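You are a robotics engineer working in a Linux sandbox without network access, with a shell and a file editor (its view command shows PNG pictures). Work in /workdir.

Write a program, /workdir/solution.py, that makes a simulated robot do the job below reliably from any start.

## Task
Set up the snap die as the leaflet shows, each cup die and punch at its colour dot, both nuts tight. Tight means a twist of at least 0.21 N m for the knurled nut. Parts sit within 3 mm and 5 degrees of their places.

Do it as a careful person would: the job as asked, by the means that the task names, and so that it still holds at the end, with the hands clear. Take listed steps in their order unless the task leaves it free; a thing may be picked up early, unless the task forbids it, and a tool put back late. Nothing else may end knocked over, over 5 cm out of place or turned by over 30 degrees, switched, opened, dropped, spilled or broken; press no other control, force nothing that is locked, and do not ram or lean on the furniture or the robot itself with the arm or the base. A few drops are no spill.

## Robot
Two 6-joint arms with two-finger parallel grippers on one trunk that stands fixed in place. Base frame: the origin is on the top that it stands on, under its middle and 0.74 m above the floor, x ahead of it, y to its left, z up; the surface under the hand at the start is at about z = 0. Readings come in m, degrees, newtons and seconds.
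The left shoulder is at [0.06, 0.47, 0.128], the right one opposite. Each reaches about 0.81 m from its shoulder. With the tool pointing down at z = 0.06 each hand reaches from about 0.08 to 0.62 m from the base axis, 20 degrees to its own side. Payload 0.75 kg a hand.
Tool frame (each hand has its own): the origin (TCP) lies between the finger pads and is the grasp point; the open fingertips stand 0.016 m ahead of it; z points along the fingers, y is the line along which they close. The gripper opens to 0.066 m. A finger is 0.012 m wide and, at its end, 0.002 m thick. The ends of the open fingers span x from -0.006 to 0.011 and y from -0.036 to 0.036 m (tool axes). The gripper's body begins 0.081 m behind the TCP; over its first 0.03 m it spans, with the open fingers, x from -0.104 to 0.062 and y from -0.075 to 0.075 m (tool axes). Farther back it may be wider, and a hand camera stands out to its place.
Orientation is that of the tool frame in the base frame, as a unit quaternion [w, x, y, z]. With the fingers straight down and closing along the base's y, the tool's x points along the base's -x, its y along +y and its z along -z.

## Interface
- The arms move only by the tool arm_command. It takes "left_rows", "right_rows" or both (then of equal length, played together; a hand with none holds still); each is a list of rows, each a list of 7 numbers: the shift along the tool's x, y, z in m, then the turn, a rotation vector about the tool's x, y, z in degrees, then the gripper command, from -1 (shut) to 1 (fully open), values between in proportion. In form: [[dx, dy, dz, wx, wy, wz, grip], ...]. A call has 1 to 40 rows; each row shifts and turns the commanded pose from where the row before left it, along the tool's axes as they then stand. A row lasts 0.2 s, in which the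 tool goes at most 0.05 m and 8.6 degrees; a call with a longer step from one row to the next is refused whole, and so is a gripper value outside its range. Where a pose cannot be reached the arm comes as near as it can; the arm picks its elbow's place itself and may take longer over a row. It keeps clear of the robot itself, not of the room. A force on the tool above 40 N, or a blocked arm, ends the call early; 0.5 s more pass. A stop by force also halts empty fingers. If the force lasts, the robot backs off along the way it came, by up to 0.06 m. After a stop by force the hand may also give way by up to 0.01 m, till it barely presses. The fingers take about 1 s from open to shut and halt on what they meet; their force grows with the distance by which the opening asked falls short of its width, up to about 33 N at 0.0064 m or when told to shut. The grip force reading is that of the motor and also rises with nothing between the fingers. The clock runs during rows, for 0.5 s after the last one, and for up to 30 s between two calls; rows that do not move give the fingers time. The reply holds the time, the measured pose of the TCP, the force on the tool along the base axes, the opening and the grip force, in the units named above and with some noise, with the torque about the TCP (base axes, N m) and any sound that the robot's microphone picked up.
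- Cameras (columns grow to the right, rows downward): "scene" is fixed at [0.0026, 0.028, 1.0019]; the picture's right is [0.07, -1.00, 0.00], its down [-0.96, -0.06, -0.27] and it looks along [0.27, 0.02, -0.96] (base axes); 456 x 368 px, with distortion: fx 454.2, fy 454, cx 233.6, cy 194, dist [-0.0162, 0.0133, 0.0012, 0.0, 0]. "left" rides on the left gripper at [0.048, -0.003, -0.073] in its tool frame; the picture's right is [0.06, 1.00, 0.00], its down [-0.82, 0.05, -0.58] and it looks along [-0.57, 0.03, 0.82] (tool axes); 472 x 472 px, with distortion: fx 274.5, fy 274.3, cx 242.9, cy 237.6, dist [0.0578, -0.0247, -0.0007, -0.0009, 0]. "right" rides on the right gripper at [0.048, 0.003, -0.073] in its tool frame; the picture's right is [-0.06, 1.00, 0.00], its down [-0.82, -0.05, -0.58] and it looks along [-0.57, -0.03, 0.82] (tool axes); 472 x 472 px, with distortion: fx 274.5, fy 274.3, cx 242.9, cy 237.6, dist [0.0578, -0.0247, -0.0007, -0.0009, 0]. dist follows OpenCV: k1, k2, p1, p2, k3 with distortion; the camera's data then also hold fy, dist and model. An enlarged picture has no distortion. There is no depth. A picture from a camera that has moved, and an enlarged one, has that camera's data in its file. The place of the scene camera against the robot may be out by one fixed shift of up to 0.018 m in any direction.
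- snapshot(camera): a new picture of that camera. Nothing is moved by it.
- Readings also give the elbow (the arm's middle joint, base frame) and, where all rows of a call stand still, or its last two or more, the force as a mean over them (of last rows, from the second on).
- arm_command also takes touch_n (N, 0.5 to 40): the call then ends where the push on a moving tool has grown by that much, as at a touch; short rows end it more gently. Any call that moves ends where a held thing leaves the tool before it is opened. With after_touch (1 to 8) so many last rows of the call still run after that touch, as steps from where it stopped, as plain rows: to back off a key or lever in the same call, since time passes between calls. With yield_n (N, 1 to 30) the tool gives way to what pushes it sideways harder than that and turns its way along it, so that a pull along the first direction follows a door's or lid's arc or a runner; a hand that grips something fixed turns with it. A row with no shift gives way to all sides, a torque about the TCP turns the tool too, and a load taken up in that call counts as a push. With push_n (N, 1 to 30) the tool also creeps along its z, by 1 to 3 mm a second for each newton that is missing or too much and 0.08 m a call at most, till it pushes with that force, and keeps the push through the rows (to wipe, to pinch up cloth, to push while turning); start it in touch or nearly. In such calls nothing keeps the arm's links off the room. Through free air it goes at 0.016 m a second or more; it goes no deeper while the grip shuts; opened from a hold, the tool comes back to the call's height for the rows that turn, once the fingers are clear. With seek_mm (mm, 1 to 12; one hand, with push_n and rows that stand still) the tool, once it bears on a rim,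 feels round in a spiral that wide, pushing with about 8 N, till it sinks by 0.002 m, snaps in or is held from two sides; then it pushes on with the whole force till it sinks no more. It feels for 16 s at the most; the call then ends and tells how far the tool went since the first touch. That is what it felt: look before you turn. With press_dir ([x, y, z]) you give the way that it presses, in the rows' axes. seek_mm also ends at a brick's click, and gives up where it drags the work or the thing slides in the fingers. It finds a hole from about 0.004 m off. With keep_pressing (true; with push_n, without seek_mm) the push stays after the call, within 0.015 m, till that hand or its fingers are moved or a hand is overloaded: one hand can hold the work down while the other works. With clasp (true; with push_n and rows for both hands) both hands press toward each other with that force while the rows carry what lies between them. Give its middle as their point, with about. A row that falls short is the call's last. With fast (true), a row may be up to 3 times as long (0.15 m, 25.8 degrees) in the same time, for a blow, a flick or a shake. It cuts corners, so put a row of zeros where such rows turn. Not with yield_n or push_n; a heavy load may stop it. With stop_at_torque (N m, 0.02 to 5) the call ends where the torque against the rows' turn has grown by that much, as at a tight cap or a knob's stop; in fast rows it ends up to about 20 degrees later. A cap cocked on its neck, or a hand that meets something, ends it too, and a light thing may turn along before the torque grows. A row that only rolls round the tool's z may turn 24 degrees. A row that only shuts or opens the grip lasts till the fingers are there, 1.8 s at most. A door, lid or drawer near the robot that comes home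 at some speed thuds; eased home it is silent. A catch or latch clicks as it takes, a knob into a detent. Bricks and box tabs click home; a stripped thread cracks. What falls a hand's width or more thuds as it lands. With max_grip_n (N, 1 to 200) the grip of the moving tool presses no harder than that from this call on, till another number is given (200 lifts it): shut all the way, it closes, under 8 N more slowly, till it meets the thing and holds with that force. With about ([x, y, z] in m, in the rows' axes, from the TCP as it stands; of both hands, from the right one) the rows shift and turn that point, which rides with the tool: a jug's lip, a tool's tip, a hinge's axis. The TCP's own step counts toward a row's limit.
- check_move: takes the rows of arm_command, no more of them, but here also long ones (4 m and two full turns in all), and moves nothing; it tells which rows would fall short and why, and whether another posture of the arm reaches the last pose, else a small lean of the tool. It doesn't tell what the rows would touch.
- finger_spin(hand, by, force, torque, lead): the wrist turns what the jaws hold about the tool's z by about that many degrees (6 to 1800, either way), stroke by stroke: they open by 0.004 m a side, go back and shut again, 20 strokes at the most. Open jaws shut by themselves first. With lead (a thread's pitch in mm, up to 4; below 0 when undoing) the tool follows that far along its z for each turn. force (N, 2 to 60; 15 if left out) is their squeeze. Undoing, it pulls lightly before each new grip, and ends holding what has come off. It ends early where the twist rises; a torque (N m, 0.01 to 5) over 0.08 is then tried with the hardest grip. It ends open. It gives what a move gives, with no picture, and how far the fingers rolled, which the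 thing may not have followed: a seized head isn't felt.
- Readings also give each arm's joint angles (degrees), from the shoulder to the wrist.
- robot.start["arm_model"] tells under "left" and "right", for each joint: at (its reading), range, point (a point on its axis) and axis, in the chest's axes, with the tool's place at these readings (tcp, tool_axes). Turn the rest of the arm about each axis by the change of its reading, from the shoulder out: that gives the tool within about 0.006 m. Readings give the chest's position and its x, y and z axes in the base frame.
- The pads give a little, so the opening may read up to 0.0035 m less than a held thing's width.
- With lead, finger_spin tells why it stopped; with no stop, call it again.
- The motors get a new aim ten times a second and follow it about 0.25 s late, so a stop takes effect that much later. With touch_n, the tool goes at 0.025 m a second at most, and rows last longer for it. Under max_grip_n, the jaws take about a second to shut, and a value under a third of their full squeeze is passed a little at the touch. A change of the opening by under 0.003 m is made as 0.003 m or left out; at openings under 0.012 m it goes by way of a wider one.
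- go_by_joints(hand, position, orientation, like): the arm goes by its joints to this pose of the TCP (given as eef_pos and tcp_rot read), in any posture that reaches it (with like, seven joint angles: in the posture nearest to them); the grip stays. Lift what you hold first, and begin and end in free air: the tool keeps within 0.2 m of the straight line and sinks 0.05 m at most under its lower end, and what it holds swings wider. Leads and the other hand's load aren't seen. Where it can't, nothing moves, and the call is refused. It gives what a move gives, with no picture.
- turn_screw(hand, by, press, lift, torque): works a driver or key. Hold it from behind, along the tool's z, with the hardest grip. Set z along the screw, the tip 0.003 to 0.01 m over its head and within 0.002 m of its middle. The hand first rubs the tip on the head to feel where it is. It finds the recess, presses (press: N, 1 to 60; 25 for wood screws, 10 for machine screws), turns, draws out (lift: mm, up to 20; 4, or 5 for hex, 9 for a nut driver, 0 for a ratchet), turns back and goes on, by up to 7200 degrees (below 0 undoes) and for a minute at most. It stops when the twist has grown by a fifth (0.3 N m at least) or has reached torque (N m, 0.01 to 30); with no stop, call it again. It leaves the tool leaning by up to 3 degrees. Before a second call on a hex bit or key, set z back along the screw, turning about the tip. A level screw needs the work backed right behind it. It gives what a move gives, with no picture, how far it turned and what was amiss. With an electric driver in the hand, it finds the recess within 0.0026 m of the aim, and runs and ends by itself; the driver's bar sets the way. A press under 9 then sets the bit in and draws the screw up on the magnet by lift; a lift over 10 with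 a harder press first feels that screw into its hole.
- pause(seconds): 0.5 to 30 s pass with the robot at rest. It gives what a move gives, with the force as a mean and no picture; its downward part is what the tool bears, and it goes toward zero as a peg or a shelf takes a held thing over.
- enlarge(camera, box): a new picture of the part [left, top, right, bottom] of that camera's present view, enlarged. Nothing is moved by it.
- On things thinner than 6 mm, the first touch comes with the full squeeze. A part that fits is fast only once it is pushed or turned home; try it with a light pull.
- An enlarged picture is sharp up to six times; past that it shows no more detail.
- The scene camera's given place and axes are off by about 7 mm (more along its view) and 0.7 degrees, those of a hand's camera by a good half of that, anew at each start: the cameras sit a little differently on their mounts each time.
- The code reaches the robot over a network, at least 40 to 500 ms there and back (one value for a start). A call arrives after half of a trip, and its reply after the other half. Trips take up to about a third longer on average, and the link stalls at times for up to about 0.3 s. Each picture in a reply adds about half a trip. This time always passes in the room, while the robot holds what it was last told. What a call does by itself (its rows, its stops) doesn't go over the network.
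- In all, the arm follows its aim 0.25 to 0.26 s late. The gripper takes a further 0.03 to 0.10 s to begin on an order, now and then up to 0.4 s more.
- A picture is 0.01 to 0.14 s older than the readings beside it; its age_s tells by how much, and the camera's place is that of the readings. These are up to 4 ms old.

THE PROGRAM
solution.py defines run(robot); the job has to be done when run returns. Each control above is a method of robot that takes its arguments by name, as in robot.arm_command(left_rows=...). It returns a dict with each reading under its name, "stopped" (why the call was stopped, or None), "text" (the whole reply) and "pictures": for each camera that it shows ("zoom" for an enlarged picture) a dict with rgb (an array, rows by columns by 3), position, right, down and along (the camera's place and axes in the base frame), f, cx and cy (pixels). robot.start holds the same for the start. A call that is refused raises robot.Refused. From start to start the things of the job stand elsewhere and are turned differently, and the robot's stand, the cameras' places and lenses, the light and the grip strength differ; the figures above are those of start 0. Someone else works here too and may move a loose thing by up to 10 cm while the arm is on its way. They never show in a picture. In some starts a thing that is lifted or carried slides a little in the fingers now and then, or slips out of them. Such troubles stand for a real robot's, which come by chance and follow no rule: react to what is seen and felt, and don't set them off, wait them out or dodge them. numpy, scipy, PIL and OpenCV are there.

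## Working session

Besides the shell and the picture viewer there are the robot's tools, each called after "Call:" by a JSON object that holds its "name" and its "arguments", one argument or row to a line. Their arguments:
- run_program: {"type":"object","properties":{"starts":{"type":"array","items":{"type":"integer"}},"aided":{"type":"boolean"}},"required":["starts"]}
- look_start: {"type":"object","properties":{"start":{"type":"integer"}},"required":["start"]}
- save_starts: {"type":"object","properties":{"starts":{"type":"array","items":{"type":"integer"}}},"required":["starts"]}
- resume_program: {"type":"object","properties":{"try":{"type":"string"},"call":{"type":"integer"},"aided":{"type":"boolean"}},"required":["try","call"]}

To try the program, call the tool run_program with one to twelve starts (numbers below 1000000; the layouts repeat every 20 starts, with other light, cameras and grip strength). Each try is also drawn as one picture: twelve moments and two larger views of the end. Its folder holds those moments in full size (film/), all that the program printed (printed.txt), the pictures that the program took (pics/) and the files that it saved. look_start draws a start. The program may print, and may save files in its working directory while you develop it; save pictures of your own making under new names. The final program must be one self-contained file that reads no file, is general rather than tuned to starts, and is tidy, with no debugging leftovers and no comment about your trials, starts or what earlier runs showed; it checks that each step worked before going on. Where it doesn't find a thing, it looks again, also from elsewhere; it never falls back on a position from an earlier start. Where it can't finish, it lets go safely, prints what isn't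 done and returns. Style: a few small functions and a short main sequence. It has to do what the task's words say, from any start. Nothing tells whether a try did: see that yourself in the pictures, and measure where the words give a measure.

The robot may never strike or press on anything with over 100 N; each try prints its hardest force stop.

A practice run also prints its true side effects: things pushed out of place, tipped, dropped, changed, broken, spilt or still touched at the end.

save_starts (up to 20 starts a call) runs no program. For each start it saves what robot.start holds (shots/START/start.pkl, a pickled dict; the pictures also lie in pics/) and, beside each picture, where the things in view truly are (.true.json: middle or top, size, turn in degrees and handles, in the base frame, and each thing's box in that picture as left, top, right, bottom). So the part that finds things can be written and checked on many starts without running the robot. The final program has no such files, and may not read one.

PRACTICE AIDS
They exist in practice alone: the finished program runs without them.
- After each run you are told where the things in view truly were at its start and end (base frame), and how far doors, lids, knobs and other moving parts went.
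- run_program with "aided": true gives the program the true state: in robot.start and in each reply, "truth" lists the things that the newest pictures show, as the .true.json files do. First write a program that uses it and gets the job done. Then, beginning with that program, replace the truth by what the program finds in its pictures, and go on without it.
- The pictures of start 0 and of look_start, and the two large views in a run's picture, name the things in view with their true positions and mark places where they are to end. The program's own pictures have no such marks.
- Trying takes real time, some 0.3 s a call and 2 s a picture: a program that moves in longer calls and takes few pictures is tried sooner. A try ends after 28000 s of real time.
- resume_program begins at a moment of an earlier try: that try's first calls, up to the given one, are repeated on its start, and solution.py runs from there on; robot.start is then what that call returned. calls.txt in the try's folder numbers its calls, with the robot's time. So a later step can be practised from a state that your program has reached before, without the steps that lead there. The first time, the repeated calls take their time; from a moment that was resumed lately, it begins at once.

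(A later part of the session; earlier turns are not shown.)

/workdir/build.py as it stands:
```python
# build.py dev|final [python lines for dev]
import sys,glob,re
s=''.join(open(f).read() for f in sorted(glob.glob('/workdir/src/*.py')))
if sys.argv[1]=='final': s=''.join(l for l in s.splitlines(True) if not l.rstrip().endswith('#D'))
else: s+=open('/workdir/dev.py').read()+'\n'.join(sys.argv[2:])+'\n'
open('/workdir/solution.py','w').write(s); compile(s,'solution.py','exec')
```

```bash
cd /workdir; cat src/b_view.py src/c_model.py src/d_find.py
```

```text
# ---------------------------------------------------------------- pictures

def finger_edges(opening):
    """For each finger, the corners of its outline as the hand's camera sees it (tool frame)."""
    corners = np.array([[24, 32.6, -60], [8.1, 2.4, 16], [8.1, 0, 16], [-1.5, 0, 16], [-27.3, 6.6, -60]])
    return [(corners + (0, opening / 2, 0)) * (1, side, 1) for side in (1, -1)]


class View:
    """A hand camera's picture, freed of distortion, with the camera's pose in the world."""

    HUES = {"red": (2, 17, .42), "yellow": (46, 16, .57), "green": (125, 34, .28), "blue": (222, 25, .28)}

    def __init__(self, picture, camera, white=1):
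        self.camera, self.white, self.paints = camera, np.float32(white), {}
        self.focus = np.array([picture["f"], picture["fy"]])
        self.centre = np.array([picture["cx"], picture["cy"]])
        self.size = np.array(picture["rgb"].shape[1::-1])
        lens = np.vstack([np.c_[np.diag(self.focus), self.centre], (0, 0, 1)])
        source, _ = cv2.initUndistortRectifyMap(lens, np.array(picture["dist"], float), None, lens,
                                                tuple(self.size), cv2.CV_32FC2)
        rgb = cv2.remap(np.float32(picture["rgb"]), source, None, cv2.INTER_CUBIC, None, cv2.BORDER_REPLICATE)
        self.rgb = cv2.GaussianBlur(np.clip(rgb, 0, 255), (0, 0), .8)
        self.tones = np.log(self.rgb + 25)
        self.free_depth = np.float32(((source > 2) & (source < self.size - 3)).all(2)) * 2000

    def paint(self, colour):
        """How much each pixel has that colour, from 0 to 1."""
        if colour not in self.paints:
            hue, saturation, value = cv2.split(cv2.cvtColor(self.rgb / self.white, cv2.COLOR_RGB2HSV))
            if colour == "lid":
                self.paints[colour] = ramp(saturation + .06 * ramp(abs(hue - 105), 45, 30), .2, .1)
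            elif colour == "dark":
                around = cv2.morphologyEx(value, cv2.MORPH_CLOSE, np.ones((41, 41)))
                self.paints[colour] = ramp(value / (around + 1), .75, .55)
            else:
                middle, spread, least = self.HUES[colour]
                least -= .14 * ramp(hue, 47, 52) if colour == "yellow" else 0
                least -= .14 * ramp(abs((hue + 180) % 360 - 180), 14, 9)
                self.paints[colour] = (ramp(abs((hue - middle + 180) % 360 - 180), spread + 3, spread - 3)
                                       * ramp(saturation, least - .06, least + .06) * ramp(value, 10, 25))
        return self.paints[colour]

    def depths(self, points):
        return (points - self.camera[:3, 3]) @ self.camera[:3, 2]

    def pixels(self, points):
        seen = apply(inv(self.camera), points)
        return self.centre + self.focus * seen[..., :2] / np.maximum(seen[..., 2:], 1e-3)

    def rays(self, pixels):
        flat = (np.asarray(pixels, float) - self.centre) / self.focus
        return np.concatenate([flat, np.ones(flat.shape[:-1] + (1,))], -1) @ self.camera[:3, :3].T

    def point_at(self, pixel, height):
        """Where the ray through the pixel passes this height."""
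        ray, eye = self.rays(pixel), self.camera[:3, 3]
        return eye + ray * (height - eye[2]) / min(ray[2], -1e-3)

    def cast(self, solids, pose, pixels, margin=0):
        """The depth at which each solid shows at each of the pixels."""
        eye, rays = apply(inv(pose), self.camera[:3, 3]), self.rays(pixels.reshape(-1, 2)) @ pose[:3, :3]
        return np.array([solid.entry(eye, rays, margin) for solid in solids]).reshape(-1, *pixels.shape[:2])

    def mask_fingers(self, tool, opening):
        fingers = np.zeros(self.free_depth.shape, np.uint8)
        for corners, x in zip(finger_edges(opening), (2000, -2000)):
            outline = np.vstack([self.pixels(apply(tool, corners)), (x, 2000)])
            cv2.fillPoly(fingers, [np.int32(outline.round())], 1)
        self.free_depth[cv2.dilate(fingers, np.ones((7, 7), np.uint8)) > 0] = 0

    def cover(self, solids, pose, margin=1, nearer=0):
        """Notes that these solids hide what lies behind them."""
        for solid in solids:
            corners = self.pixels(apply(pose, solid.corners()))
            low, high = (np.int32(np.clip(end, 0, self.size)) for end in (corners.min(0) - 9, corners.max(0) + 9))
            if (high > low).all() and not solid.flat:
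                window = self.free_depth[low[1]:high[1], low[0]:high[0]]
                np.minimum(window, self.cast([solid], pose, pixel_grid(low, high, 1), margin)[0] - nearer, out=window)

    def shows(self, points):
        """Which points are in the picture and behind neither a finger nor a known thing."""
        depths = self.depths(points)
        return (depths > 10) & (depths - 4 < sample(self.free_depth, self.pixels(points)[None], cv2.INTER_NEAREST)[0])

    def nearest_edges(self, pixels, normals, reach):
        """The offset along each normal to the strongest edge nearby, and that edge's strength."""
        steps = np.arange(-reach - 1, reach + 1.1, .5)
        lines = pixels[:, None] + steps[:, None] * normals[:, None]
        along = (normals[:, ::-1] * (1, -1))[:, None]
        profile = sum(sample(self.tones, lines + k * along) for k in (-1, 0, 1)) / 3
        slope = norm(profile[:, 2:] - profile[:, :-2], axis=2)
        before, here, after, steps = slope[:, :-2], slope[:, 1:-1], slope[:, 2:], steps[2:-2]
        peaks = np.where((here >= before) & (here >= after), here, 0)
        best = np.arange(len(pixels)), (peaks * np.exp(-(steps / reach) ** 2)).argmax(1)
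        bend = np.minimum(before[best] - 2 * here[best] + after[best], -1e-9)
        return steps[best[1]] + np.clip(.25 * (before[best] - after[best]) / bend, -.5, .5), peaks[best]


def sample(image, pixels, method=cv2.INTER_LINEAR):
    return cv2.remap(image, np.float32(np.clip(pixels, -99, 9999)), None, method)


def pixel_grid(low, high, step):
    return np.dstack(np.meshgrid(np.arange(low[0], high[0], step), np.arange(low[1], high[1], step)))


def visible_edges(view, solids, pose):
    eye = apply(inv(pose), view.camera[:3, 3])
    outlines = [solid.outline(eye) for solid in solids
                if not solid.flat or abs(eye[2] - solid.middle[2]) > .25 * norm(eye - solid.middle)]
    points, directions = map(np.vstack, zip(*outlines))
    clear = view.shows(apply(pose, points))
    for solid in solids:
        if not solid.flat:
            clear &= solid.entry(eye, points - eye, -.2) > 1
        elif solid.paint == "lid":
            clear &= solid.entry(eye, points - eye) > .995
    return points[clear], directions[clear]


def edge_equations(view, points, directions, pose, reach):
    """For each edge point: how its pixel moves as pose does, how far off it is, how strong the edge is."""
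    places = apply(pose, points)
    pixels = view.pixels(places)
    tangents = view.pixels(places + .01 * directions @ pose[:3, :3].T) - pixels
    normals = tangents[:, ::-1] * (1, -1) / (norm(tangents, axis=1, keepdims=True) + 1e-12)
    slope = np.c_[normals * view.focus, -(normals * (pixels - view.centre)).sum(1)] / view.depths(places)[:, None]
    slope = slope @ view.camera[:3, :3].T @ pose[:3, :3]
    return np.c_[slope, np.radians(np.cross(points, slope))], *view.nearest_edges(pixels, normals, reach)


Fit = namedtuple("Fit", "pose information share merit")


def fit_edges(views, solids, pose, doubt, reaches=(7, 5, 3, 2, 2), frame=None, edges=visible_edges):
    """Moves pose onto the edges in the views. It is good to about doubt along and about the frame's axes."""
    first, into = pose, np.eye(4) if frame is None else inv(frame) @ pose
    scaled = np.kron(np.eye(2), into[:3, :3])
    scaled[:3, 3:] = np.radians(np.cross(into[:3, 3], into[:3, :3].T).T)
    scaled /= np.array(doubt)[:, None]
    prior = scaled.T @ scaled
    for reach in reaches:
        found = [(view, *edges(view, solids, pose)) for view in views]
        found = [edge_equations(*entry, pose, reach) for entry in found if len(entry[1])]
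        if not found:
            return Fit(first, np.zeros((6, 6)), 0, 0)
        slopes, offsets, strengths = map(np.concatenate, zip(*found))
        trust, strayed, step = np.clip(strengths / .06 - .25, 0, 1), amounts_of(inv(first) @ pose), np.zeros(6)
        for width in np.array([1, .5, .3, .25, .25]) * reach:
            weights = trust / (1 + ((offsets - slopes @ step) / width) ** 2) / max(1, width) ** 2
            information = slopes.T @ (slopes * weights[:, None])
            step = np.linalg.solve(information + prior, slopes.T @ (weights * offsets) - prior @ strayed)
        pose = pose @ motion(step)
    met = trust * np.exp(-(offsets - slopes @ step) ** 2)
    return Fit(pose, information, met.mean(), (met - .3).sum())


def spot_maps(tones):
    """How much each millimetre of a top view looks like a dark hole and like a colour dot."""
    soft = cv2.GaussianBlur(tones, (0, 0), 1)
    middle = cv2.GaussianBlur(tones, (0, 0), 1.8)
    steps = np.array([middle - np.roll(soft, (round(9 * np.cos(a)), round(9 * np.sin(a))), (0, 1))
                      for a in np.arange(8) * np.pi / 4])
    spots = [np.clip((steps @ np.float32(mix)).min(0), 0, .5)
             for mix in ((-.33, -.33, -.33), (1, -1, 0), (-1, 1, 0), (0, 1, -1))]
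    return [cv2.dilate(cv2.GaussianBlur(spot, (0, 0), 1.5), np.ones((3, 3)))
            for spot in (spots[0], np.max(spots[1:], 0))]


def search_bolster(view):
    """Looks over a wide patch for the three holes and dots, then fits the bolster's edges."""
    grid = np.stack(np.meshgrid(np.arange(-130, 131), np.arange(-200, 201), [BOLSTER_TOP], indexing="ij"), -1)
    pixels = view.pixels(grid[:, :, 0])
    hole, dot = spot_maps(sample(view.tones, pixels))
    marks = np.array([(x, y, BOLSTER_TOP) for x in (DIE_X, DOT_X) for y in DIE_YS], float)
    trials = []
    for yaw, deep, wide in product(range(-12, 13, 3), (.9, 1, 1.1), (.88, .94, 1, 1.06, 1.12)):
        cells = np.int32(apply(turn(z=yaw), marks * (deep, wide, 1))[:, :2].round())
        score = sum(np.roll(spots, -cell, (0, 1)) for spots, cell in zip([hole] * 3 + [dot] * 3, cells))
        trials.append((score.max(), (cells + np.unravel_index(score.argmax(), score.shape)) % score.shape))
    cells = max(trials, key=lambda trial: trial[0])[1]
    rough, seen = shift(*(grid[(*cells[1], 0)] - marks[1])), pixels[tuple(cells.T)]
    step = least_squares(lambda x: np.r_[(view.pixels(apply(rough @ motion(x), marks)) - seen).ravel(),
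                                         x / np.repeat((20, 3.5), 3)], np.zeros(6), loss="soft_l1").x
    tilts = [shift(z=BOLSTER_TOP) @ turn(x, y) @ shift(z=-BOLSTER_TOP)
             for x, y in ((0, 0), (3, 0), (-3, 0), (0, 3), (0, -3))]
    return max((fit_edges([view], BOLSTER, rough @ motion(step) @ tilt, np.repeat((30, 8), 3), (8, 5, 3, 2, 2, 2))
                for tilt in tilts), key=lambda fit: fit.merit)


def fit_fingers(pictures, mount, opening):
    """The camera's true pose in the tool frame, from the dark fingers that stay put in all its pictures."""
    view = View(dict(pictures[0], rgb=np.max([picture["rgb"] for picture in pictures], 0)), mount)
    points, directions, inward = [], [], []
    for corners in finger_edges(opening):
        for a, b, part, count in ((1, 0, .36, 16), (2, 3, 1, 8), (3, 4, .47, 16)):
            line = corners[b] - corners[a]
            points.append(corners[a] + np.outer((np.arange(count) + .5) / count * part, line))
            directions.append(np.tile(line / norm(line), (count, 1)))
            across = (view.pixels(corners[a] + .2 * line) - view.pixels(corners[a]))[::-1] * (1, -1)
            across *= np.sign(across @ (view.pixels(corners.mean(0)) - view.pixels(corners[a]))) / norm(across)
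            inward.append(np.tile(across, (count, 1)))
    points, directions, inward = map(np.vstack, (points, directions, inward))
    offsets = np.array(list(product(np.arange(-14, 14.1), repeat=3)))
    pixels, light = view.pixels(points + offsets[:, None]), view.tones.mean(2)
    contrast = np.clip(sample(light, pixels - 3 * inward) - sample(light, pixels + 3 * inward), -.3, .5).mean(1)
    fit = fit_edges([view], None, shift(*offsets[contrast.argmax()]), np.repeat((5, .1), 3), (4, 3, 2, 2),
                    edges=lambda *_: (points, directions))
    return inv(fit.pose) @ mount if fit.share > .5 else mount


# ---------------------------------------------------------------- the arm's geometry

UPPER_ARM, UPPER_ARM_BEND, FOREARM, HAND = 305.94, 11.31, 300, 200
JOINT_LOW, JOINT_HIGH = np.array([(-150, -60, 36, -110, 15, -162), (150, 66, 165, 110, 121, 162)])


def joints_for(shoulder, reading):
    """The six joint angles for a tool pose in the base frame, elbow up; stretched out if it is too far."""
    x, y, z = wrist = reading[:3, 3] - HAND * reading[:3, 2] - shoulder
    cosine = np.clip((wrist @ wrist - UPPER_ARM ** 2 - FOREARM ** 2) / (2 * UPPER_ARM * FOREARM), -1, 1)
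    elbow, waist = np.arccos(cosine), np.arctan2(y, x)
    upper = np.arctan2(np.hypot(x, y), z) - np.arctan2(FOREARM * np.sin(elbow), UPPER_ARM + FOREARM * cosine)
    hand = (turn(y=-np.degrees(upper + elbow)) @ turn(z=-np.degrees(waist)) @ reading)[:3, :3]
    angles = waist, upper, elbow, np.arctan2(hand[1, 2], hand[0, 2]), np.arccos(hand[2, 2]), \
        np.arctan2(hand[2, 1], -hand[2, 0])
    return np.degrees(angles) + (0, -UPPER_ARM_BEND, UPPER_ARM_BEND, 0, 0, 0)


def links_for(shoulder, angles):
    """The frame of each joint and, last, that of the tool."""
    frames, frame = [], shift(*shoulder)
    links = (0, 0, 0), (60, 0, 300), (0, 0, 200), (0, 0, 100), (0, 0, 100), (0, 0, 100)
    for angle, axis, link in zip(angles, "zyyzyz", links):
        frames.append(frame)
        frame = frame @ turn(**{axis: angle}) @ shift(*link)
    return np.array(frames + [frame])


class Calibration:
    """Turns the arm's readings into true world poses. It learns from views of the bolster how far the
    joints are offset, how they sag, how the hand sits on the wrist and where the robot stands."""

    DOUBT = np.r_[1.5, 1.5, 1.5, 3, 1.5, 1.5,  .3, .3, 1.5, 1.5,  .5, .5, .5, .4, .4, .4,  15, 100, 3, .3, .3, 1]
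    BOLSTER_AHEAD = 315

    def __init__(self, shoulder):
        self.shoulder, self.errors, self.sightings = shoulder, np.zeros(len(self.DOUBT)), []

    def true_pose(self, reading, errors=None, chain=None):
        errors = self.errors if errors is None else errors
        places, axes, torques = chain or self.chain(reading)
        pose = shift(-self.BOLSTER_AHEAD) @ motion(errors[16:])
        for place, axis, angle in zip(places, axes, errors[:6] + torques * np.r_[0, errors[6:10], 0]):
            rotation = cv2.Rodrigues(axis * np.radians(angle))[0]
            pose = pose @ pose_of(rotation, place - rotation @ place)
        return pose @ reading @ motion(errors[10:16])

    def chain(self, reading):
        """Each joint's place, axis and the torque of the arm's weight on it."""
        frames = links_for(self.shoulder, joints_for(self.shoulder, reading))
        places, axes = frames[:6, :3, 3], frames[range(6), :3, (2, 1, 1, 2, 1, 2)]
        middles = (places + np.vstack([places[1:], places[5:]])) / 2
        weights = np.array([0, .8, .6, .4, .3, .7])[:, None] * .0098
        moments = np.array([(weights * (middles - places[j]))[j:].sum(0) for j in range(6)])
        return places, axes, moments[:, 0] * axes[:, 1] - moments[:, 1] * axes[:, 0]

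    def rough_reading(self, pose):
        return shift(self.BOLSTER_AHEAD - self.errors[16], -self.errors[17]) @ pose

    def reading_for(self, pose):
        reading = self.rough_reading(pose)
        for _ in range(3):
            reading = reading @ inv(self.true_pose(reading)) @ pose
        return reading

    def learn(self, reading, pose, information):
        """Takes in one more sighting: at this reading the tool was seen to stand at pose."""
        spread = inv(information + np.eye(6) * 1e-4) + np.diag(np.repeat((.5, .15), 3) ** 2)
        self.sightings.append((reading, self.chain(reading), inv(pose), np.linalg.cholesky(inv(spread)).T))

        def misfit(scaled):
            return np.concatenate([scaled] + [
                weight @ amounts_of(self.true_pose(read, scaled * self.DOUBT, chain) @ back)
                for read, chain, back, weight in self.sightings])

        self.errors = self.DOUBT * least_squares(misfit, self.errors / self.DOUBT, loss="soft_l1", f_scale=2,
                                                 max_nfev=8).x


# ---------------------------------------------------------------- finding parts

WORK_AREA = np.array([(-290, -425), (205, 470)])
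Match = namedtuple("Match", "overlap shown pose")
Sighting = namedtuple("Sighting", "score pose")


def glare(view, pixels):
    """How much each pixel of a window outshines the window's rim, as polished brass may."""
    green = sample(view.rgb, pixels)[..., 1]
    rim = np.percentile(np.r_[green[0], green[-1], green[:, 0], green[:, -1]], 90)
    return ramp(green - max(float(rim), 185), 6, 18)


def match_paint(view, part, pose, slack):
    """Slides the part, level and by up to slack, to where its colours best cover the picture's."""
    middle = part.middle(pose)
    depth = view.depths(middle)
    if not 30 < depth < 520 or abs(view.pixels(middle) - view.size / 2).max() > view.size[0] * .7:
        return Match(0, 0, pose)
    scale = view.focus[0] / depth
    corners = np.clip(view.pixels(apply(pose, part.body.corners())), -150, view.size + 150)
    low, high = corners.min(0) - 4 * scale, corners.max(0) + 4 * scale
    step = max(1, np.sqrt(np.prod(high - low)) / (36 if part.body.round else 70))
    depths, spare = view.cast(part.solids, pose, pixel_grid(low, high, step)), int(slack * scale / step + .5)
    front = depths <= depths.min(0, initial=1e6)
    painted, lid = (np.float32(front[[solid.paint == paint for solid in part.solids]].any(0)) * weight
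                    for paint, weight in ((part.colour, 1), ("lid", .6)))
    around = cv2.dilate(painted, np.ones((3, 3)), iterations=int(2.5 * scale / step + 1))
    pixels = low + step * pixel_grid((-spare, -spare), np.add(painted.shape[::-1], spare), 1)
    level = (middle[2] + part.body.half[2] - view.camera[2, 3]) / np.minimum(view.rays(pixels)[..., 2], -1e-3)
    valid = np.float32(sample(view.free_depth, pixels, cv2.INTER_NEAREST) > np.minimum(level, depth + 100) - 3)
    seen, steel = (sample(view.paint(paint), pixels) * valid for paint in (part.colour, "lid"))
    if part.kind in ("nut", "edge guide"):
        seen = np.maximum(seen, .85 * glare(view, pixels) * valid)
    size = [next_fast_len(length, True) for length in valid.shape]
    pictures, shapes = rfft2(np.float32([seen, steel, valid]), size), rfft2([painted, lid, around], size).conj()
    sums = irfft2(pictures[[0, 1, 2, 2, 0]] * shapes[[0, 1, 0, 1, 2]], size)
    both, lids, shown, lids_shown, near = np.maximum(sums[:, :2 * spare + 1, :2 * spare + 1], 0)
    area = painted.sum() + lid.sum() + 1
    overlap = (both + np.minimum(lids, 4 * both)) / (.8 * (shown + lids_shown) + .2 * area + near - both)
    best = np.unravel_index(overlap.argmax(), overlap.shape)
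    place = view.point_at(view.pixels(middle) + step * (np.array(best[::-1]) - spare), middle[2])
    return Match(float(overlap[best]), float(shown[best] / max(painted.sum(), 150 * (scale / step) ** 2)),
                 shift(*place - middle) @ pose)


def patches(view, colour, around, radius):
    """The middle pixel of each patch of that colour within radius that could belong to a part."""
    _, _, boxes, pixels = cv2.connectedComponentsWithStats(np.uint8((view.paint(colour) > .5) & (view.free_depth > 0)))
    for box, pixel in zip(boxes[1:], pixels[1:]):
        place = view.point_at(pixel, 25)
        area = box[cv2.CC_STAT_AREA] * (view.depths(place) / view.focus[0]) ** 2
        if (30 < area < (220 if colour == "dark" else 4000) and norm(place - view.camera[:3, 3]) < 420
                and norm(view.point_at(pixel, BOLSTER_TOP) - DOTS, axis=1).min() > 6
                and norm(place[:2] - around[:2]) < radius and view.shows(view.point_at(pixel, 100)[None])[0]
                and (abs(place[:2] - WORK_AREA.mean(0)) < np.ptp(WORK_AREA, axis=0) / 2 + 30).all()):
            yield pixel


def resting_poses(view, part, attitude, pixel):
    """Where the part, turned like this and with its middle on the pixel's ray, could rest."""
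    middle = part.middle(attitude)
    height = middle[2] - part.bottom(attitude)
    places, overhang = [view.point_at(pixel, height)], 2 if part.body.round else np.array([30, 60])
    if (abs(places[0] - BOARD.middle)[:2] < BOARD.half[:2] - 10).all():
        places = []
    for solid in SUPPORTS:
        place = view.point_at(pixel, height + solid.middle[2] + solid.half[2])
        if (abs(place - solid.middle)[:2] < solid.half[:2] + overhang).all():
            places.append(place)
    return [shift(*place - middle) @ attitude for place in places or [view.point_at(pixel, height)]]


def rough_poses(view, part, pixels):
    """The poses of the part that best explain these patches of colour."""
    if part.kind == "punch plate":
        for a, b in combinations([view.point_at(pixel, 30) for pixel in pixels], 2):
            if abs(norm(a - b) - 34) < 5:
                lying = turn(z=np.degrees(np.arctan2(*(a - b)[1::-1])) - 90) @ shift(z=-16)
                yield from (match_paint(view, part, shift(*hole) @ lying, 3) for hole in (a, b))
        return
    for pixel in pixels:
        matches = sorted((match_paint(view, part, pose, 8 if part.body.round else 32) for attitude in part.attitudes()
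                          for pose in resting_poses(view, part, attitude, pixel)), key=lambda match: -match.overlap)
        upright = [match for match in matches if slant(match.pose) < 1]
        for match in upright[:2] + [match for match in matches if slant(match.pose) > 1][:2]:
            yield match_paint(view, part, match.pose, 5)


def best_tilt(view, part, pose):
    """Fits the part; a bar may be propped up or lie on its side."""
    frame = pose @ shift(*part.body.middle)
    if part.body.round:
        return fit_edges([view], part.solids, pose, (4, 4, 2.5, 6, 6, 6), frame=frame)
    tilts = [(0, 0), (0, 20), (0, -20)] + [(9, 0), (-9, 0), (0, 90)] * (part.kind == "edge guide")
    starts = [part.tilted(pose, *tilt) for tilt in tilts]
    starts += [pose @ shift(y=y, z=z) for y in (-3, 3) for z in (-4, 4)]
    return max((fit_edges([view], part.solids, start, np.full(6, 5), (8, 6, 4, 3, 2, 2), frame)
                for start in starts), key=lambda fit: fit.merit)


def overlap_in(views, part, pose):
    """How well the views that show this place bear out that the part is there, from 0 to 1."""
    matches = [match_paint(view, part, pose, 3) for view in views]
    weights = [match.shown * ramp(norm(part.middle(pose) - view.camera[:3, 3]), 520, 150) ** 2
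               for match, view in zip(matches, views)]
    return np.dot(weights, [match.overlap for match in matches]) / (sum(weights) + .1)


def rate(views, part, fit):
    return Sighting(overlap_in(views, part, fit.pose) * (.5 + .8 * fit.share), fit.pose)


def sightings(views, part, around=np.zeros(2), radius=600):
    """All the places within radius where the views show something like the part, the best first."""
    found = []
    for view in views:
        known = [view.pixels(part.middle(pose)) for score, pose in found if score > .7]
        fresh = [pixel for pixel in patches(view, part.colour, around, radius)
                 if all(norm(pixel - other) > 10 for other in known)]
        for match in rough_poses(view, part, fresh):
            place = part.middle(match.pose)
            if (match.overlap > .3 and (np.clip(place[:2], *WORK_AREA) == place[:2]).all()
                    and BOLSTER[0].distance(apply(match.pose, part.points)).min() > -6):
                found.append(rate(views, part, best_tilt(view, part, match.pose)))
    return sorted(found, key=lambda sighting: -sighting.score)


def track(view, part, slack):
    """The part, refitted near its last pose."""
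    pose = match_paint(view, part, part.pose, slack).pose
    return rate([view], part, fit_edges([view], part.solids, pose, (3, 3, 1.5, 2, 2, 2), frame=shift(*part.middle(pose))))


def settled(view, part, pose):
    """Takes a part that nearly stands square or nearly rests on something to do so exactly."""
    up = np.eye(3)[abs(pose[2, :3]).argmax()] * np.sign(pose[2, :3])
    lean = np.cross(pose[:3, :3] @ up, (0, 0, 1))
    square = norm(lean) < (.13 * abs(up[2]) if part.body.round else .035)
    attitude = motion(np.r_[0, 0, 0, np.degrees(lean) * square]) @ pose_of(pose[:3, :3], 0)
    rest = min(resting_poses(view, part, attitude, view.pixels(part.middle(pose))),
               key=lambda rest: norm(part.middle(rest) - part.middle(pose)))
    if norm(part.middle(rest) - part.middle(pose)) > 7 or not (square or part.body.round):
        return shift(z=max(0, -part.bottom(pose))) @ pose
    tilt = .2 if square else 2
    return fit_edges([view], part.solids, rest, (3, 3, .4, tilt, tilt, 3), (4, 3, 2, 2), shift(*part.middle(rest))).pose
```

```bash
cd /workdir; python build.py dev; cat t7.py; cat t21.py; ls runs | tail -5
```

```text
from t9 import *
def setup(s):
    b=bench_of(s); P=[]
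    for k,c in [('cup die','red'),('edge guide','yellow'),('spring','blue'),('punch plate','dark'),('punch','red'),('nut','yellow')]:
        for t in sorted([t for t in TR[s%20] if t['name']==NM[k]],key=lambda t:-t['centre'][1]):
            c0=np.array(t['centre'])*1000-DEV['B']; tilt,yaw=t['tilt'],t['yaw']
            p=Part(k,c); att=np.eye(4) if p.body.round else turn(z=yaw-90)
            if tilt>=15: att=att@turn(y=tilt*(np.sign(att[0,0]) if k=='punch plate' else 1))
            p.pose=shift(*c0)@att@shift(z=-HT[k]/2); P.append(p)
    return b.arms,P
if __name__=='__main__':
  for s in map(int,sys.argv[1:]):
    arms,P=setup(s); fixed=list(BOLSTER); t0=time.time(); line=[]
    seats=[(DIE_X,-34),(DIE_X,34),(DIE_X,0),(PIN_X,0),(DIE_X,85),(DIE_X,-85),(DIE_X,0),(DIE_X,0),(DIE_X,-34),(DIE_X,34),(DIE_X,85),(DIE_X,-85)]
    for i,(p,xy) in enumerate(zip(P,seats)):
        seat=shift(*xy,p.seat_level); things=SURROUNDINGS+[(fixed+HOLDERS,np.eye(4))]+[(q.solids,q.pose) for q in P[i+1:]]; o=p.kind[-3:]; worst=0
        for it in range(4):
            m=plan(arms,p,seat,things)
            if m.arm is None: o+=' FAIL'; worst=99; break
            ln=lambda t:np.degrees(np.arcsin(np.clip(t[2,0],-1,1)))
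            o+=' %s%.0f/%.0f:%.1f'%(m.arm.side[0],ln(m.pick.tool),ln(m.place.tool),m.pick.cost+m.place.cost); worst=max(worst,m.pick.cost+m.place.cost+2*it)
            if m.to_seat: break
            p.pose=m.place.pose
        fixed+=[so.shifted(seat[:3,3]) for so in p.solids]
        if worst>1.5: line.append(o)
    print(s,len(P),*line,'%.0fs'%(time.time()-t0),sep='|',flush=True)
from t7 import *
rng=np.random.default_rng(int(sys.argv[1]))
for n in range(5):
  for kind in('edge guide','punch','nut','spring','cup die'):
    s=int(rng.integers(20)); arms,P=setup(s); p=[q for q in P if q.kind==kind][0]; i=P.index(p)
    things=SURROUNDINGS+[(BOLSTER+HOLDERS,np.eye(4))]+[(q.solids,q.pose) for q in P[i+1:]]
    att={'edge guide':turn(y=90),'punch':turn(y=83),'nut':turn(y=rng.choice([180,38,180])),'spring':turn(y=90),'cup die':turn(y=90)}[kind]; att=turn(z=rng.uniform(0,360))@att
    for _ in range(999):
        xy=np.array([rng.uniform(-160,150),rng.uniform(-330,330)]); p.pose=shift(*xy,floor_under(np.r_[xy,0])-p.bottom(att))@att
        if distances(things,apply(p.pose,p.points)).min()>10: break
    seat=shift(*{'edge guide':(PIN_X,0),'punch':(DIE_X,0),'cup die':(DIE_X,0)}.get(kind,(DIE_X,85)),p.seat_level); o='%s %s '%(kind,xy.round()); t0=time.time()
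    for it in range(4):
        m=plan(arms,p,seat,things)
        if m.arm is None: o+=' FAIL'; break
        ln=lambda t:np.degrees(np.arcsin(np.clip(t[2,0],-1,1)))
        o+=' %s%.0f/%.0f:%.1f'%(m.arm.side[0],ln(m.pick.tool),ln(m.place.tool),m.pick.cost+m.place.cost)
        if m.to_seat: break
        p.pose=m.place.pose
    print(o,'%.0fs'%(time.time()-t0),flush=True)
015_start7
015_start8
016_start3
016_start7
016_start8
```

Call:
{"name": "run_program", "arguments": {
  "starts": [0,2,3,5,6,11],
  "aided": true
}}

```text
start 0: the program ran to its end; ended at 1616 s after 598 calls; force stops 0; side effects: none; picture: runs/017_start0/film.png
truly, at the start (base frame, m): cup die middle [0.196, 0.284, 0.022], turned 152.0 degrees; snap punch middle [0.438, -0.299, 0.034], turned -167.0 degrees; cup die middle [0.192, 0.234, 0.022], turned -62.0 degrees; snap punch middle [0.464, -0.149, 0.034], turned 179.0 degrees; cup die middle [0.219, 0.358, 0.022], turned 162.0 degrees; snap punch middle [0.33, -0.186, 0.034], turned 68.0 degrees; die spring middle [0.273, 0.184, 0.032], turned 10.0 degrees; die spring middle [0.359, 0.191, 0.032], turned -164.0 degrees; edge guide middle [0.165, -0.066, 0.013], turned -61.0 degrees; punch plate middle [0.417, 0.151, 0.023], turned 82.0 degrees; knurled nut middle [0.285, -0.125, 0.016], turned -90.0 degrees; knurled nut middle [0.251, -0.219, 0.016], turned -54.0 degrees; die bolster middle [0.315, 0.055, 0.057], turned -90.0 degrees; snap die kit board middle [0.345, 0.055, 0.025], turned -90.0 degrees; snap die leaflet middle [0.612, 0.055, 0.133], turned -90.0 degrees
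truly, at the end (base frame, m): snap punch middle [0.304, 0.086, 0.073], turned -107.0 degrees; cup die middle [0.287, 0.052, 0.041], turned -93.0 degrees; snap punch middle [0.304, 0.052, 0.075], turned -142.0 degrees; cup die middle [0.303, 0.014, 0.039], turned 167.0 degrees; snap punch middle [0.305, 0.018, 0.079], turned 80.0 degrees; die spring middle [0.306, -0.033, 0.054], turned -107.0 degrees; die spring middle [0.359, 0.191, 0.032], turned -164.0 degrees; edge guide middle [0.342, 0.053, 0.038], turned -89.0 degrees; punch plate middle [0.305, 0.052, 0.08], turned 91.0 degrees; knurled nut middle [0.304, 0.137, 0.099], turned -141.0 degrees; knurled nut middle [0.251, -0.219, 0.016], turned -54.0 degrees; orange t-shirt middle [0.351, -0.468, 0.038], its own corners (two of the hem, then the upper outer ends) [[0.359, -0.548, 0.006], [0.347, -0.477, 0.005], [0.449, -0.419, 0.005], [0.275, -0.523, 0.005]], the middle of its top edge [0.375, -0.381, 0.012], 20% lying open; pressing basket middle [0.36, -0.472, 0.05], turned 0.0 degrees; die bolster middle [0.313, 0.052, 0.057], turned -89.0 degrees; snap die kit board middle [0.345, 0.054, 0.025], turned -90.0 degrees
spring: it is not where it was
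spring: it does not sit right
spring: it does not sit right
spring: it slipped out of the fingers
nut: it does not sit right
nut: it slipped out of the fingers
nut: it slipped out of the fingers
nut: it slipped out of the fingers
nut: it slipped out of the fingers
nut: it slipped out of the fingers
nut: it slipped out of the fingers
nut: it slipped out of the fingers
nut: it slipped out of the fingers
Not finished: the nut is not in its place.

start 2: the program ran to its end; ended at 1486 s after 518 calls; force stops 0; side effects: none; picture: runs/017_start2/film.png
truly, at the start (base frame, m): cup die middle [0.198, 0.194, 0.022], turned -7.0 degrees; snap punch middle [0.303, -0.357, 0.034], turned -45.0 degrees; cup die middle [0.244, 0.155, 0.022], turned -93.0 degrees; snap punch middle [0.415, -0.182, 0.034], turned 154.0 degrees; cup die middle [0.169, 0.245, 0.013], turned 119.0 degrees; snap punch middle [0.362, -0.246, 0.035], turned -23.0 degrees; die spring middle [0.354, 0.374, 0.032], turned -58.0 degrees; die spring middle [0.332, 0.205, 0.032], turned 102.0 degrees; edge guide middle [0.125, 0.05, 0.007], turned 110.0 degrees; punch plate middle [0.474, 0.088, 0.022], turned -97.0 degrees; knurled nut middle [0.226, -0.142, 0.016], turned 43.0 degrees; knurled nut middle [0.188, -0.222, 0.016], turned -98.0 degrees; die bolster middle [0.315, 0.005, 0.057], turned -90.0 degrees; snap die kit board middle [0.345, 0.005, 0.025], turned -90.0 degrees; snap die leaflet middle [0.62, 0.075, 0.133], turned -90.0 degrees
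truly, at the end (base frame, m): cup die middle [0.324, 0.028, 0.041], turned 80.0 degrees; snap punch middle [0.308, 0.039, 0.073], turned 85.0 degrees; cup die middle [0.324, -0.03, 0.044], turned -43.0 degrees; snap punch middle [0.308, 0.004, 0.075], turned 164.0 degrees; cup die middle [0.303, -0.026, 0.038], turned 16.0 degrees; snap punch middle [0.307, -0.03, 0.077], turned -66.0 degrees; die spring middle [0.354, 0.374, 0.032], turned -58.0 degrees; edge guide middle [0.345, 0.004, 0.038], turned 89.0 degrees; punch plate middle [0.308, 0.005, 0.08], turned 90.0 degrees; knurled nut middle [0.308, 0.089, 0.099], turned 78.0 degrees; knurled nut middle [0.188, -0.222, 0.016], turned -98.0 degrees; orange t-shirt middle [0.351, -0.518, 0.038], its own corners (two of the hem, then the upper outer ends) [[0.359, -0.598, 0.006], [0.347, -0.527, 0.005], [0.449, -0.469, 0.005], [0.275, -0.573, 0.005]], the middle of its top edge [0.375, -0.431, 0.012], 20% lying open; pressing basket middle [0.36, -0.522, 0.05], turned 0.0 degrees; die bolster middle [0.316, 0.004, 0.057], turned -90.0 degrees; snap die kit board middle [0.346, 0.004, 0.025], turned -90.0 degrees
spring: it is not where it was
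nut: it did not get tight
nut: it slipped out of the fingers
nut: it is not where it was
nut: it slipped out of the fingers
nut: the grip missed
nut: the fingers met something
nut: the fingers met something
nut: the grip missed
nut: the fingers met something
Not finished: the nut is not in its place.

start 3: the program ran to its end; ended at 1254 s after 508 calls; force stops 0; side effects: none; picture: runs/017_start3/film.png
truly, at the start (base frame, m): cup die middle [0.206, 0.211, 0.022], turned 34.0 degrees; snap punch middle [0.389, -0.411, 0.034], turned -62.0 degrees; cup die middle [0.258, 0.099, 0.022], turned -124.0 degrees; snap punch middle [0.381, -0.207, 0.034], turned -113.0 degrees; cup die middle [0.227, 0.263, 0.022], turned -138.0 degrees; snap punch middle [0.422, -0.283, 0.034], turned 95.0 degrees; die spring middle [0.452, 0.327, 0.032], turned -19.0 degrees; die spring middle [0.315, 0.24, 0.032], turned 9.0 degrees; edge guide middle [0.197, 0.015, 0.016], turned 176.0 degrees; punch plate middle [0.456, 0.045, 0.023], turned 78.0 degrees; die bolster middle [0.315, -0.045, 0.057], turned -90.0 degrees; snap die kit board middle [0.345, -0.045, 0.025], turned -90.0 degrees; snap die leaflet middle [0.617, -0.071, 0.133], turned -91.0 degrees
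truly, at the end (base frame, m): cup die middle [0.301, -0.013, 0.033], turned -82.0 degrees; snap punch middle [0.3, -0.014, 0.079], turned -46.0 degrees; cup die middle [0.293, -0.047, 0.038], turned 121.0 degrees; cup die middle [0.294, -0.081, 0.033], turned -51.0 degrees; snap punch middle [0.292, -0.082, 0.079], turned -171.0 degrees; die spring middle [0.306, 0.037, 0.053], turned -6.0 degrees; die spring middle [0.287, -0.132, 0.054], turned 0.0 degrees; edge guide middle [0.333, -0.051, 0.038], turned -96.0 degrees; punch plate middle [0.297, -0.048, 0.084], turned 84.0 degrees; knurled nut middle [0.306, 0.037, 0.099], turned 106.0 degrees; knurled nut middle [0.288, -0.132, 0.103], turned -97.0 degrees; orange t-shirt middle [0.351, -0.568, 0.038], its own corners (two of the hem, then the upper outer ends) [[0.359, -0.648, 0.006], [0.347, -0.577, 0.005], [0.449, -0.519, 0.005], [0.275, -0.623, 0.005]], the middle of its top edge [0.375, -0.481, 0.012], 20% lying open; pressing basket middle [0.36, -0.572, 0.05], turned 0.0 degrees; die bolster middle [0.305, -0.048, 0.057], turned -96.0 degrees; snap die kit board middle [0.345, -0.045, 0.025], turned -90.0 degrees
edge guide: there is no way to take it and bring it to its place
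nut: the grip missed it on its post
nut: it slipped out of the fingers
nut: it slipped out of the fingers
nut: it slipped out of the fingers
nut: it slipped out of the fingers
nut: it slipped out of the fingers
nut: it slipped out of the fingers
nut: it slipped out of the fingers
nut: it slipped out of the fingers
Not finished: the nut is not in its place.

start 5: the program ran to its end; ended at 786 s after 260 calls; force stops 0; side effects: none; picture: runs/017_start5/film.png
truly, at the start (base frame, m): cup die middle [0.28, 0.26, 0.022], turned 145.0 degrees; snap punch middle [0.419, -0.396, 0.034], turned 169.0 degrees; cup die middle [0.215, 0.129, 0.022], turned 96.0 degrees; snap punch middle [0.317, -0.242, 0.034], turned -40.0 degrees; cup die middle [0.281, 0.313, 0.022], turned -147.0 degrees; snap punch middle [0.456, -0.293, 0.034], turned -8.0 degrees; die spring middle [0.46, 0.302, 0.032], turned -9.0 degrees; die spring middle [0.357, 0.189, 0.032], turned -104.0 degrees; edge guide middle [0.155, -0.137, 0.007], turned -89.0 degrees; punch plate middle [0.453, -0.117, 0.024], turned -79.0 degrees; knurled nut middle [0.247, -0.225, 0.016], turned -74.0 degrees; knurled nut middle [0.266, -0.325, 0.016], turned -157.0 degrees; die bolster middle [0.315, -0.045, 0.057], turned -90.0 degrees; snap die kit board middle [0.345, -0.045, 0.025], turned -90.0 degrees; snap die leaflet middle [0.612, -0.045, 0.133], turned -90.0 degrees
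truly, at the end (base frame, m): cup die middle [0.302, -0.009, 0.033], turned 151.0 degrees; snap punch middle [0.419, -0.396, 0.034], turned 169.0 degrees; cup die middle [0.3, -0.043, 0.033], turned 49.0 degrees; snap punch middle [0.317, -0.242, 0.034], turned -40.0 degrees; cup die middle [0.297, -0.077, 0.033], turned -71.0 degrees; snap punch middle [0.456, -0.293, 0.034], turned -8.0 degrees; die spring middle [0.364, -0.147, 0.019], turned -27.0 degrees; die spring middle [0.307, 0.042, 0.054], turned -79.0 degrees; edge guide middle [0.336, -0.046, 0.038], turned -95.0 degrees; punch plate middle [0.453, -0.117, 0.024], turned -79.0 degrees; knurled nut middle [0.247, -0.225, 0.016], turned -74.0 degrees; knurled nut middle [0.266, -0.325, 0.016], turned -157.0 degrees; orange t-shirt middle [0.351, -0.568, 0.038], its own corners (two of the hem, then the upper outer ends) [[0.359, -0.648, 0.006], [0.347, -0.577, 0.005], [0.449, -0.519, 0.005], [0.275, -0.623, 0.005]], the middle of its top edge [0.375, -0.481, 0.012], 20% lying open; pressing basket middle [0.36, -0.572, 0.05], turned 0.0 degrees; die bolster middle [0.308, -0.043, 0.057], turned -95.0 degrees; snap die kit board middle [0.345, -0.045, 0.025], turned -90.0 degrees
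spring: the arm was stopped on its way
spring: it is not where it was
spring: it is not where it was
spring: it slipped out of the fingers
spring: it slipped out of the fingers
spring: there is no way to take it and bring it to its place
spring: there is no way to take it and bring it to its place
spring: there is no way to take it and bring it to its place
spring: there is no way to take it and bring it to its place
spring: there is no way to take it and bring it to its place
spring: there is no way to take it and bring it to its place
Not finished: the spring is not in its place.

start 6: the program ran to its end; ended at 1007 s after 455 calls; force stops 1, the hardest at 40 N; side effects: none; picture: runs/017_start6/film.png
truly, at the start (base frame, m): cup die middle [0.285, 0.18, 0.024], turned -90.0 degrees; snap punch middle [0.312, -0.338, 0.034], turned 119.0 degrees; cup die middle [0.175, 0.165, 0.013], turned -43.0 degrees; snap punch middle [0.323, -0.221, 0.034], turned -179.0 degrees; cup die middle [0.255, 0.224, 0.022], turned 83.0 degrees; snap punch middle [0.456, -0.307, 0.034], turned -73.0 degrees; die spring middle [0.473, 0.278, 0.032], turned 90.0 degrees; die spring middle [0.379, 0.051, 0.032], turned -95.0 degrees; edge guide middle [0.172, 0.009, 0.013], turned -119.0 degrees; punch plate middle [0.435, -0.045, 0.025], turned -90.0 degrees; knurled nut middle [0.255, -0.246, 0.016], turned 31.0 degrees; knurled nut middle [0.285, -0.295, 0.016], turned -90.0 degrees; die bolster middle [0.315, -0.045, 0.057], turned -90.0 degrees; snap die kit board middle [0.345, -0.045, 0.025], turned -90.0 degrees; snap die leaflet middle [0.62, -0.066, 0.133], turned -89.0 degrees
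truly, at the end (base frame, m): cup die middle [0.304, -0.012, 0.033], turned -79.0 degrees; snap punch middle [0.304, -0.012, 0.079], turned 153.0 degrees; cup die middle [0.306, -0.046, 0.038], turned 16.0 degrees; snap punch middle [0.302, -0.047, 0.079], turned -168.0 degrees; cup die middle [0.3, -0.08, 0.033], turned -18.0 degrees; snap punch middle [0.3, -0.081, 0.079], turned -91.0 degrees; die spring middle [0.306, 0.039, 0.053], turned 105.0 degrees; edge guide middle [0.338, -0.048, 0.038], turned -93.0 degrees; punch plate middle [0.302, -0.046, 0.084], turned -93.0 degrees; knurled nut middle [0.306, 0.039, 0.099], turned -49.0 degrees; knurled nut middle [0.298, -0.131, 0.099], turned -116.0 degrees; orange t-shirt middle [0.351, -0.568, 0.038], its own corners (two of the hem, then the upper outer ends) [[0.359, -0.648, 0.006], [0.347, -0.577, 0.005], [0.449, -0.519, 0.005], [0.275, -0.623, 0.005]], the middle of its top edge [0.375, -0.481, 0.012], 20% lying open; pressing basket middle [0.36, -0.572, 0.05], turned 0.0 degrees; die bolster middle [0.31, -0.046, 0.057], turned -93.0 degrees; snap die kit board middle [0.345, -0.045, 0.025], turned -90.0 degrees
red cup die: the grip missed
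nut: the grip missed it on its post
nut: the grip missed it on its post
The snap die is set up.

start 11: the program ran to its end; ended at 537 s after 167 calls; force stops 0; side effects: none; picture: runs/017_start11/film.png
truly, at the start (base frame, m): cup die middle [0.168, 0.185, 0.013], turned 131.0 degrees; cup die middle [0.278, 0.098, 0.022], turned -33.0 degrees; snap punch middle [0.328, -0.179, 0.034], turned -25.0 degrees; cup die middle [0.219, 0.254, 0.022], turned 65.0 degrees; snap punch middle [0.364, -0.32, 0.036], turned 139.0 degrees; die spring middle [0.339, 0.305, 0.032], turned 41.0 degrees; die spring middle [0.406, 0.203, 0.032], turned 16.0 degrees; edge guide middle [0.23, -0.243, 0.016], turned -99.0 degrees; punch plate middle [0.456, -0.18, 0.022], turned -84.0 degrees; knurled nut middle [0.175, -0.241, 0.011], turned -47.0 degrees; knurled nut middle [0.293, -0.337, 0.016], turned 59.0 degrees; die bolster middle [0.315, -0.045, 0.057], turned -90.0 degrees; snap die kit board middle [0.345, -0.045, 0.025], turned -90.0 degrees; snap die leaflet middle [0.612, -0.045, 0.133], turned -90.0 degrees
truly, at the end (base frame, m): cup die middle [0.307, -0.011, 0.033], turned 53.0 degrees; snap punch middle [0.383, -0.402, 0.034], turned 23.0 degrees; cup die middle [0.436, -0.004, 0.019], turned 24.0 degrees; snap punch middle [0.328, -0.179, 0.034], turned -25.0 degrees; cup die middle [0.307, -0.079, 0.033], turned -36.0 degrees; snap punch middle [0.364, -0.32, 0.036], turned 139.0 degrees; die spring middle [0.339, 0.305, 0.032], turned 41.0 degrees; die spring middle [0.406, 0.203, 0.032], turned 16.0 degrees; edge guide middle [0.23, -0.243, 0.016], turned -99.0 degrees; punch plate middle [0.456, -0.18, 0.022],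 turned -84.0 degrees; knurled nut middle [0.175, -0.241, 0.011], turned -47.0 degrees; knurled nut middle [0.293, -0.337, 0.016], turned 59.0 degrees; orange t-shirt middle [0.351, -0.568, 0.038], its own corners (two of the hem, then the upper outer ends) [[0.359, -0.648, 0.006], [0.347, -0.577, 0.005], [0.449, -0.519, 0.005], [0.275, -0.623, 0.005]], the middle of its top edge [0.375, -0.481, 0.012], 20% lying open; pressing basket middle [0.36, -0.572, 0.05], turned 0.0 degrees; die bolster middle [0.315, -0.045, 0.057], turned -90.0 degrees; snap die kit board middle [0.345, -0.045, 0.025], turned -90.0 degrees
yellow cup die: it is not where it was
yellow cup die: it slipped out of the fingers
yellow cup die: the fingers met something
yellow cup die: the fingers met something
yellow cup die: the fingers met something
yellow cup die: the fingers met something
yellow cup die: the fingers met something
yellow cup die: the fingers met something
yellow cup die: the fingers met something
Not finished: the yellow cup die is not in its place.
```

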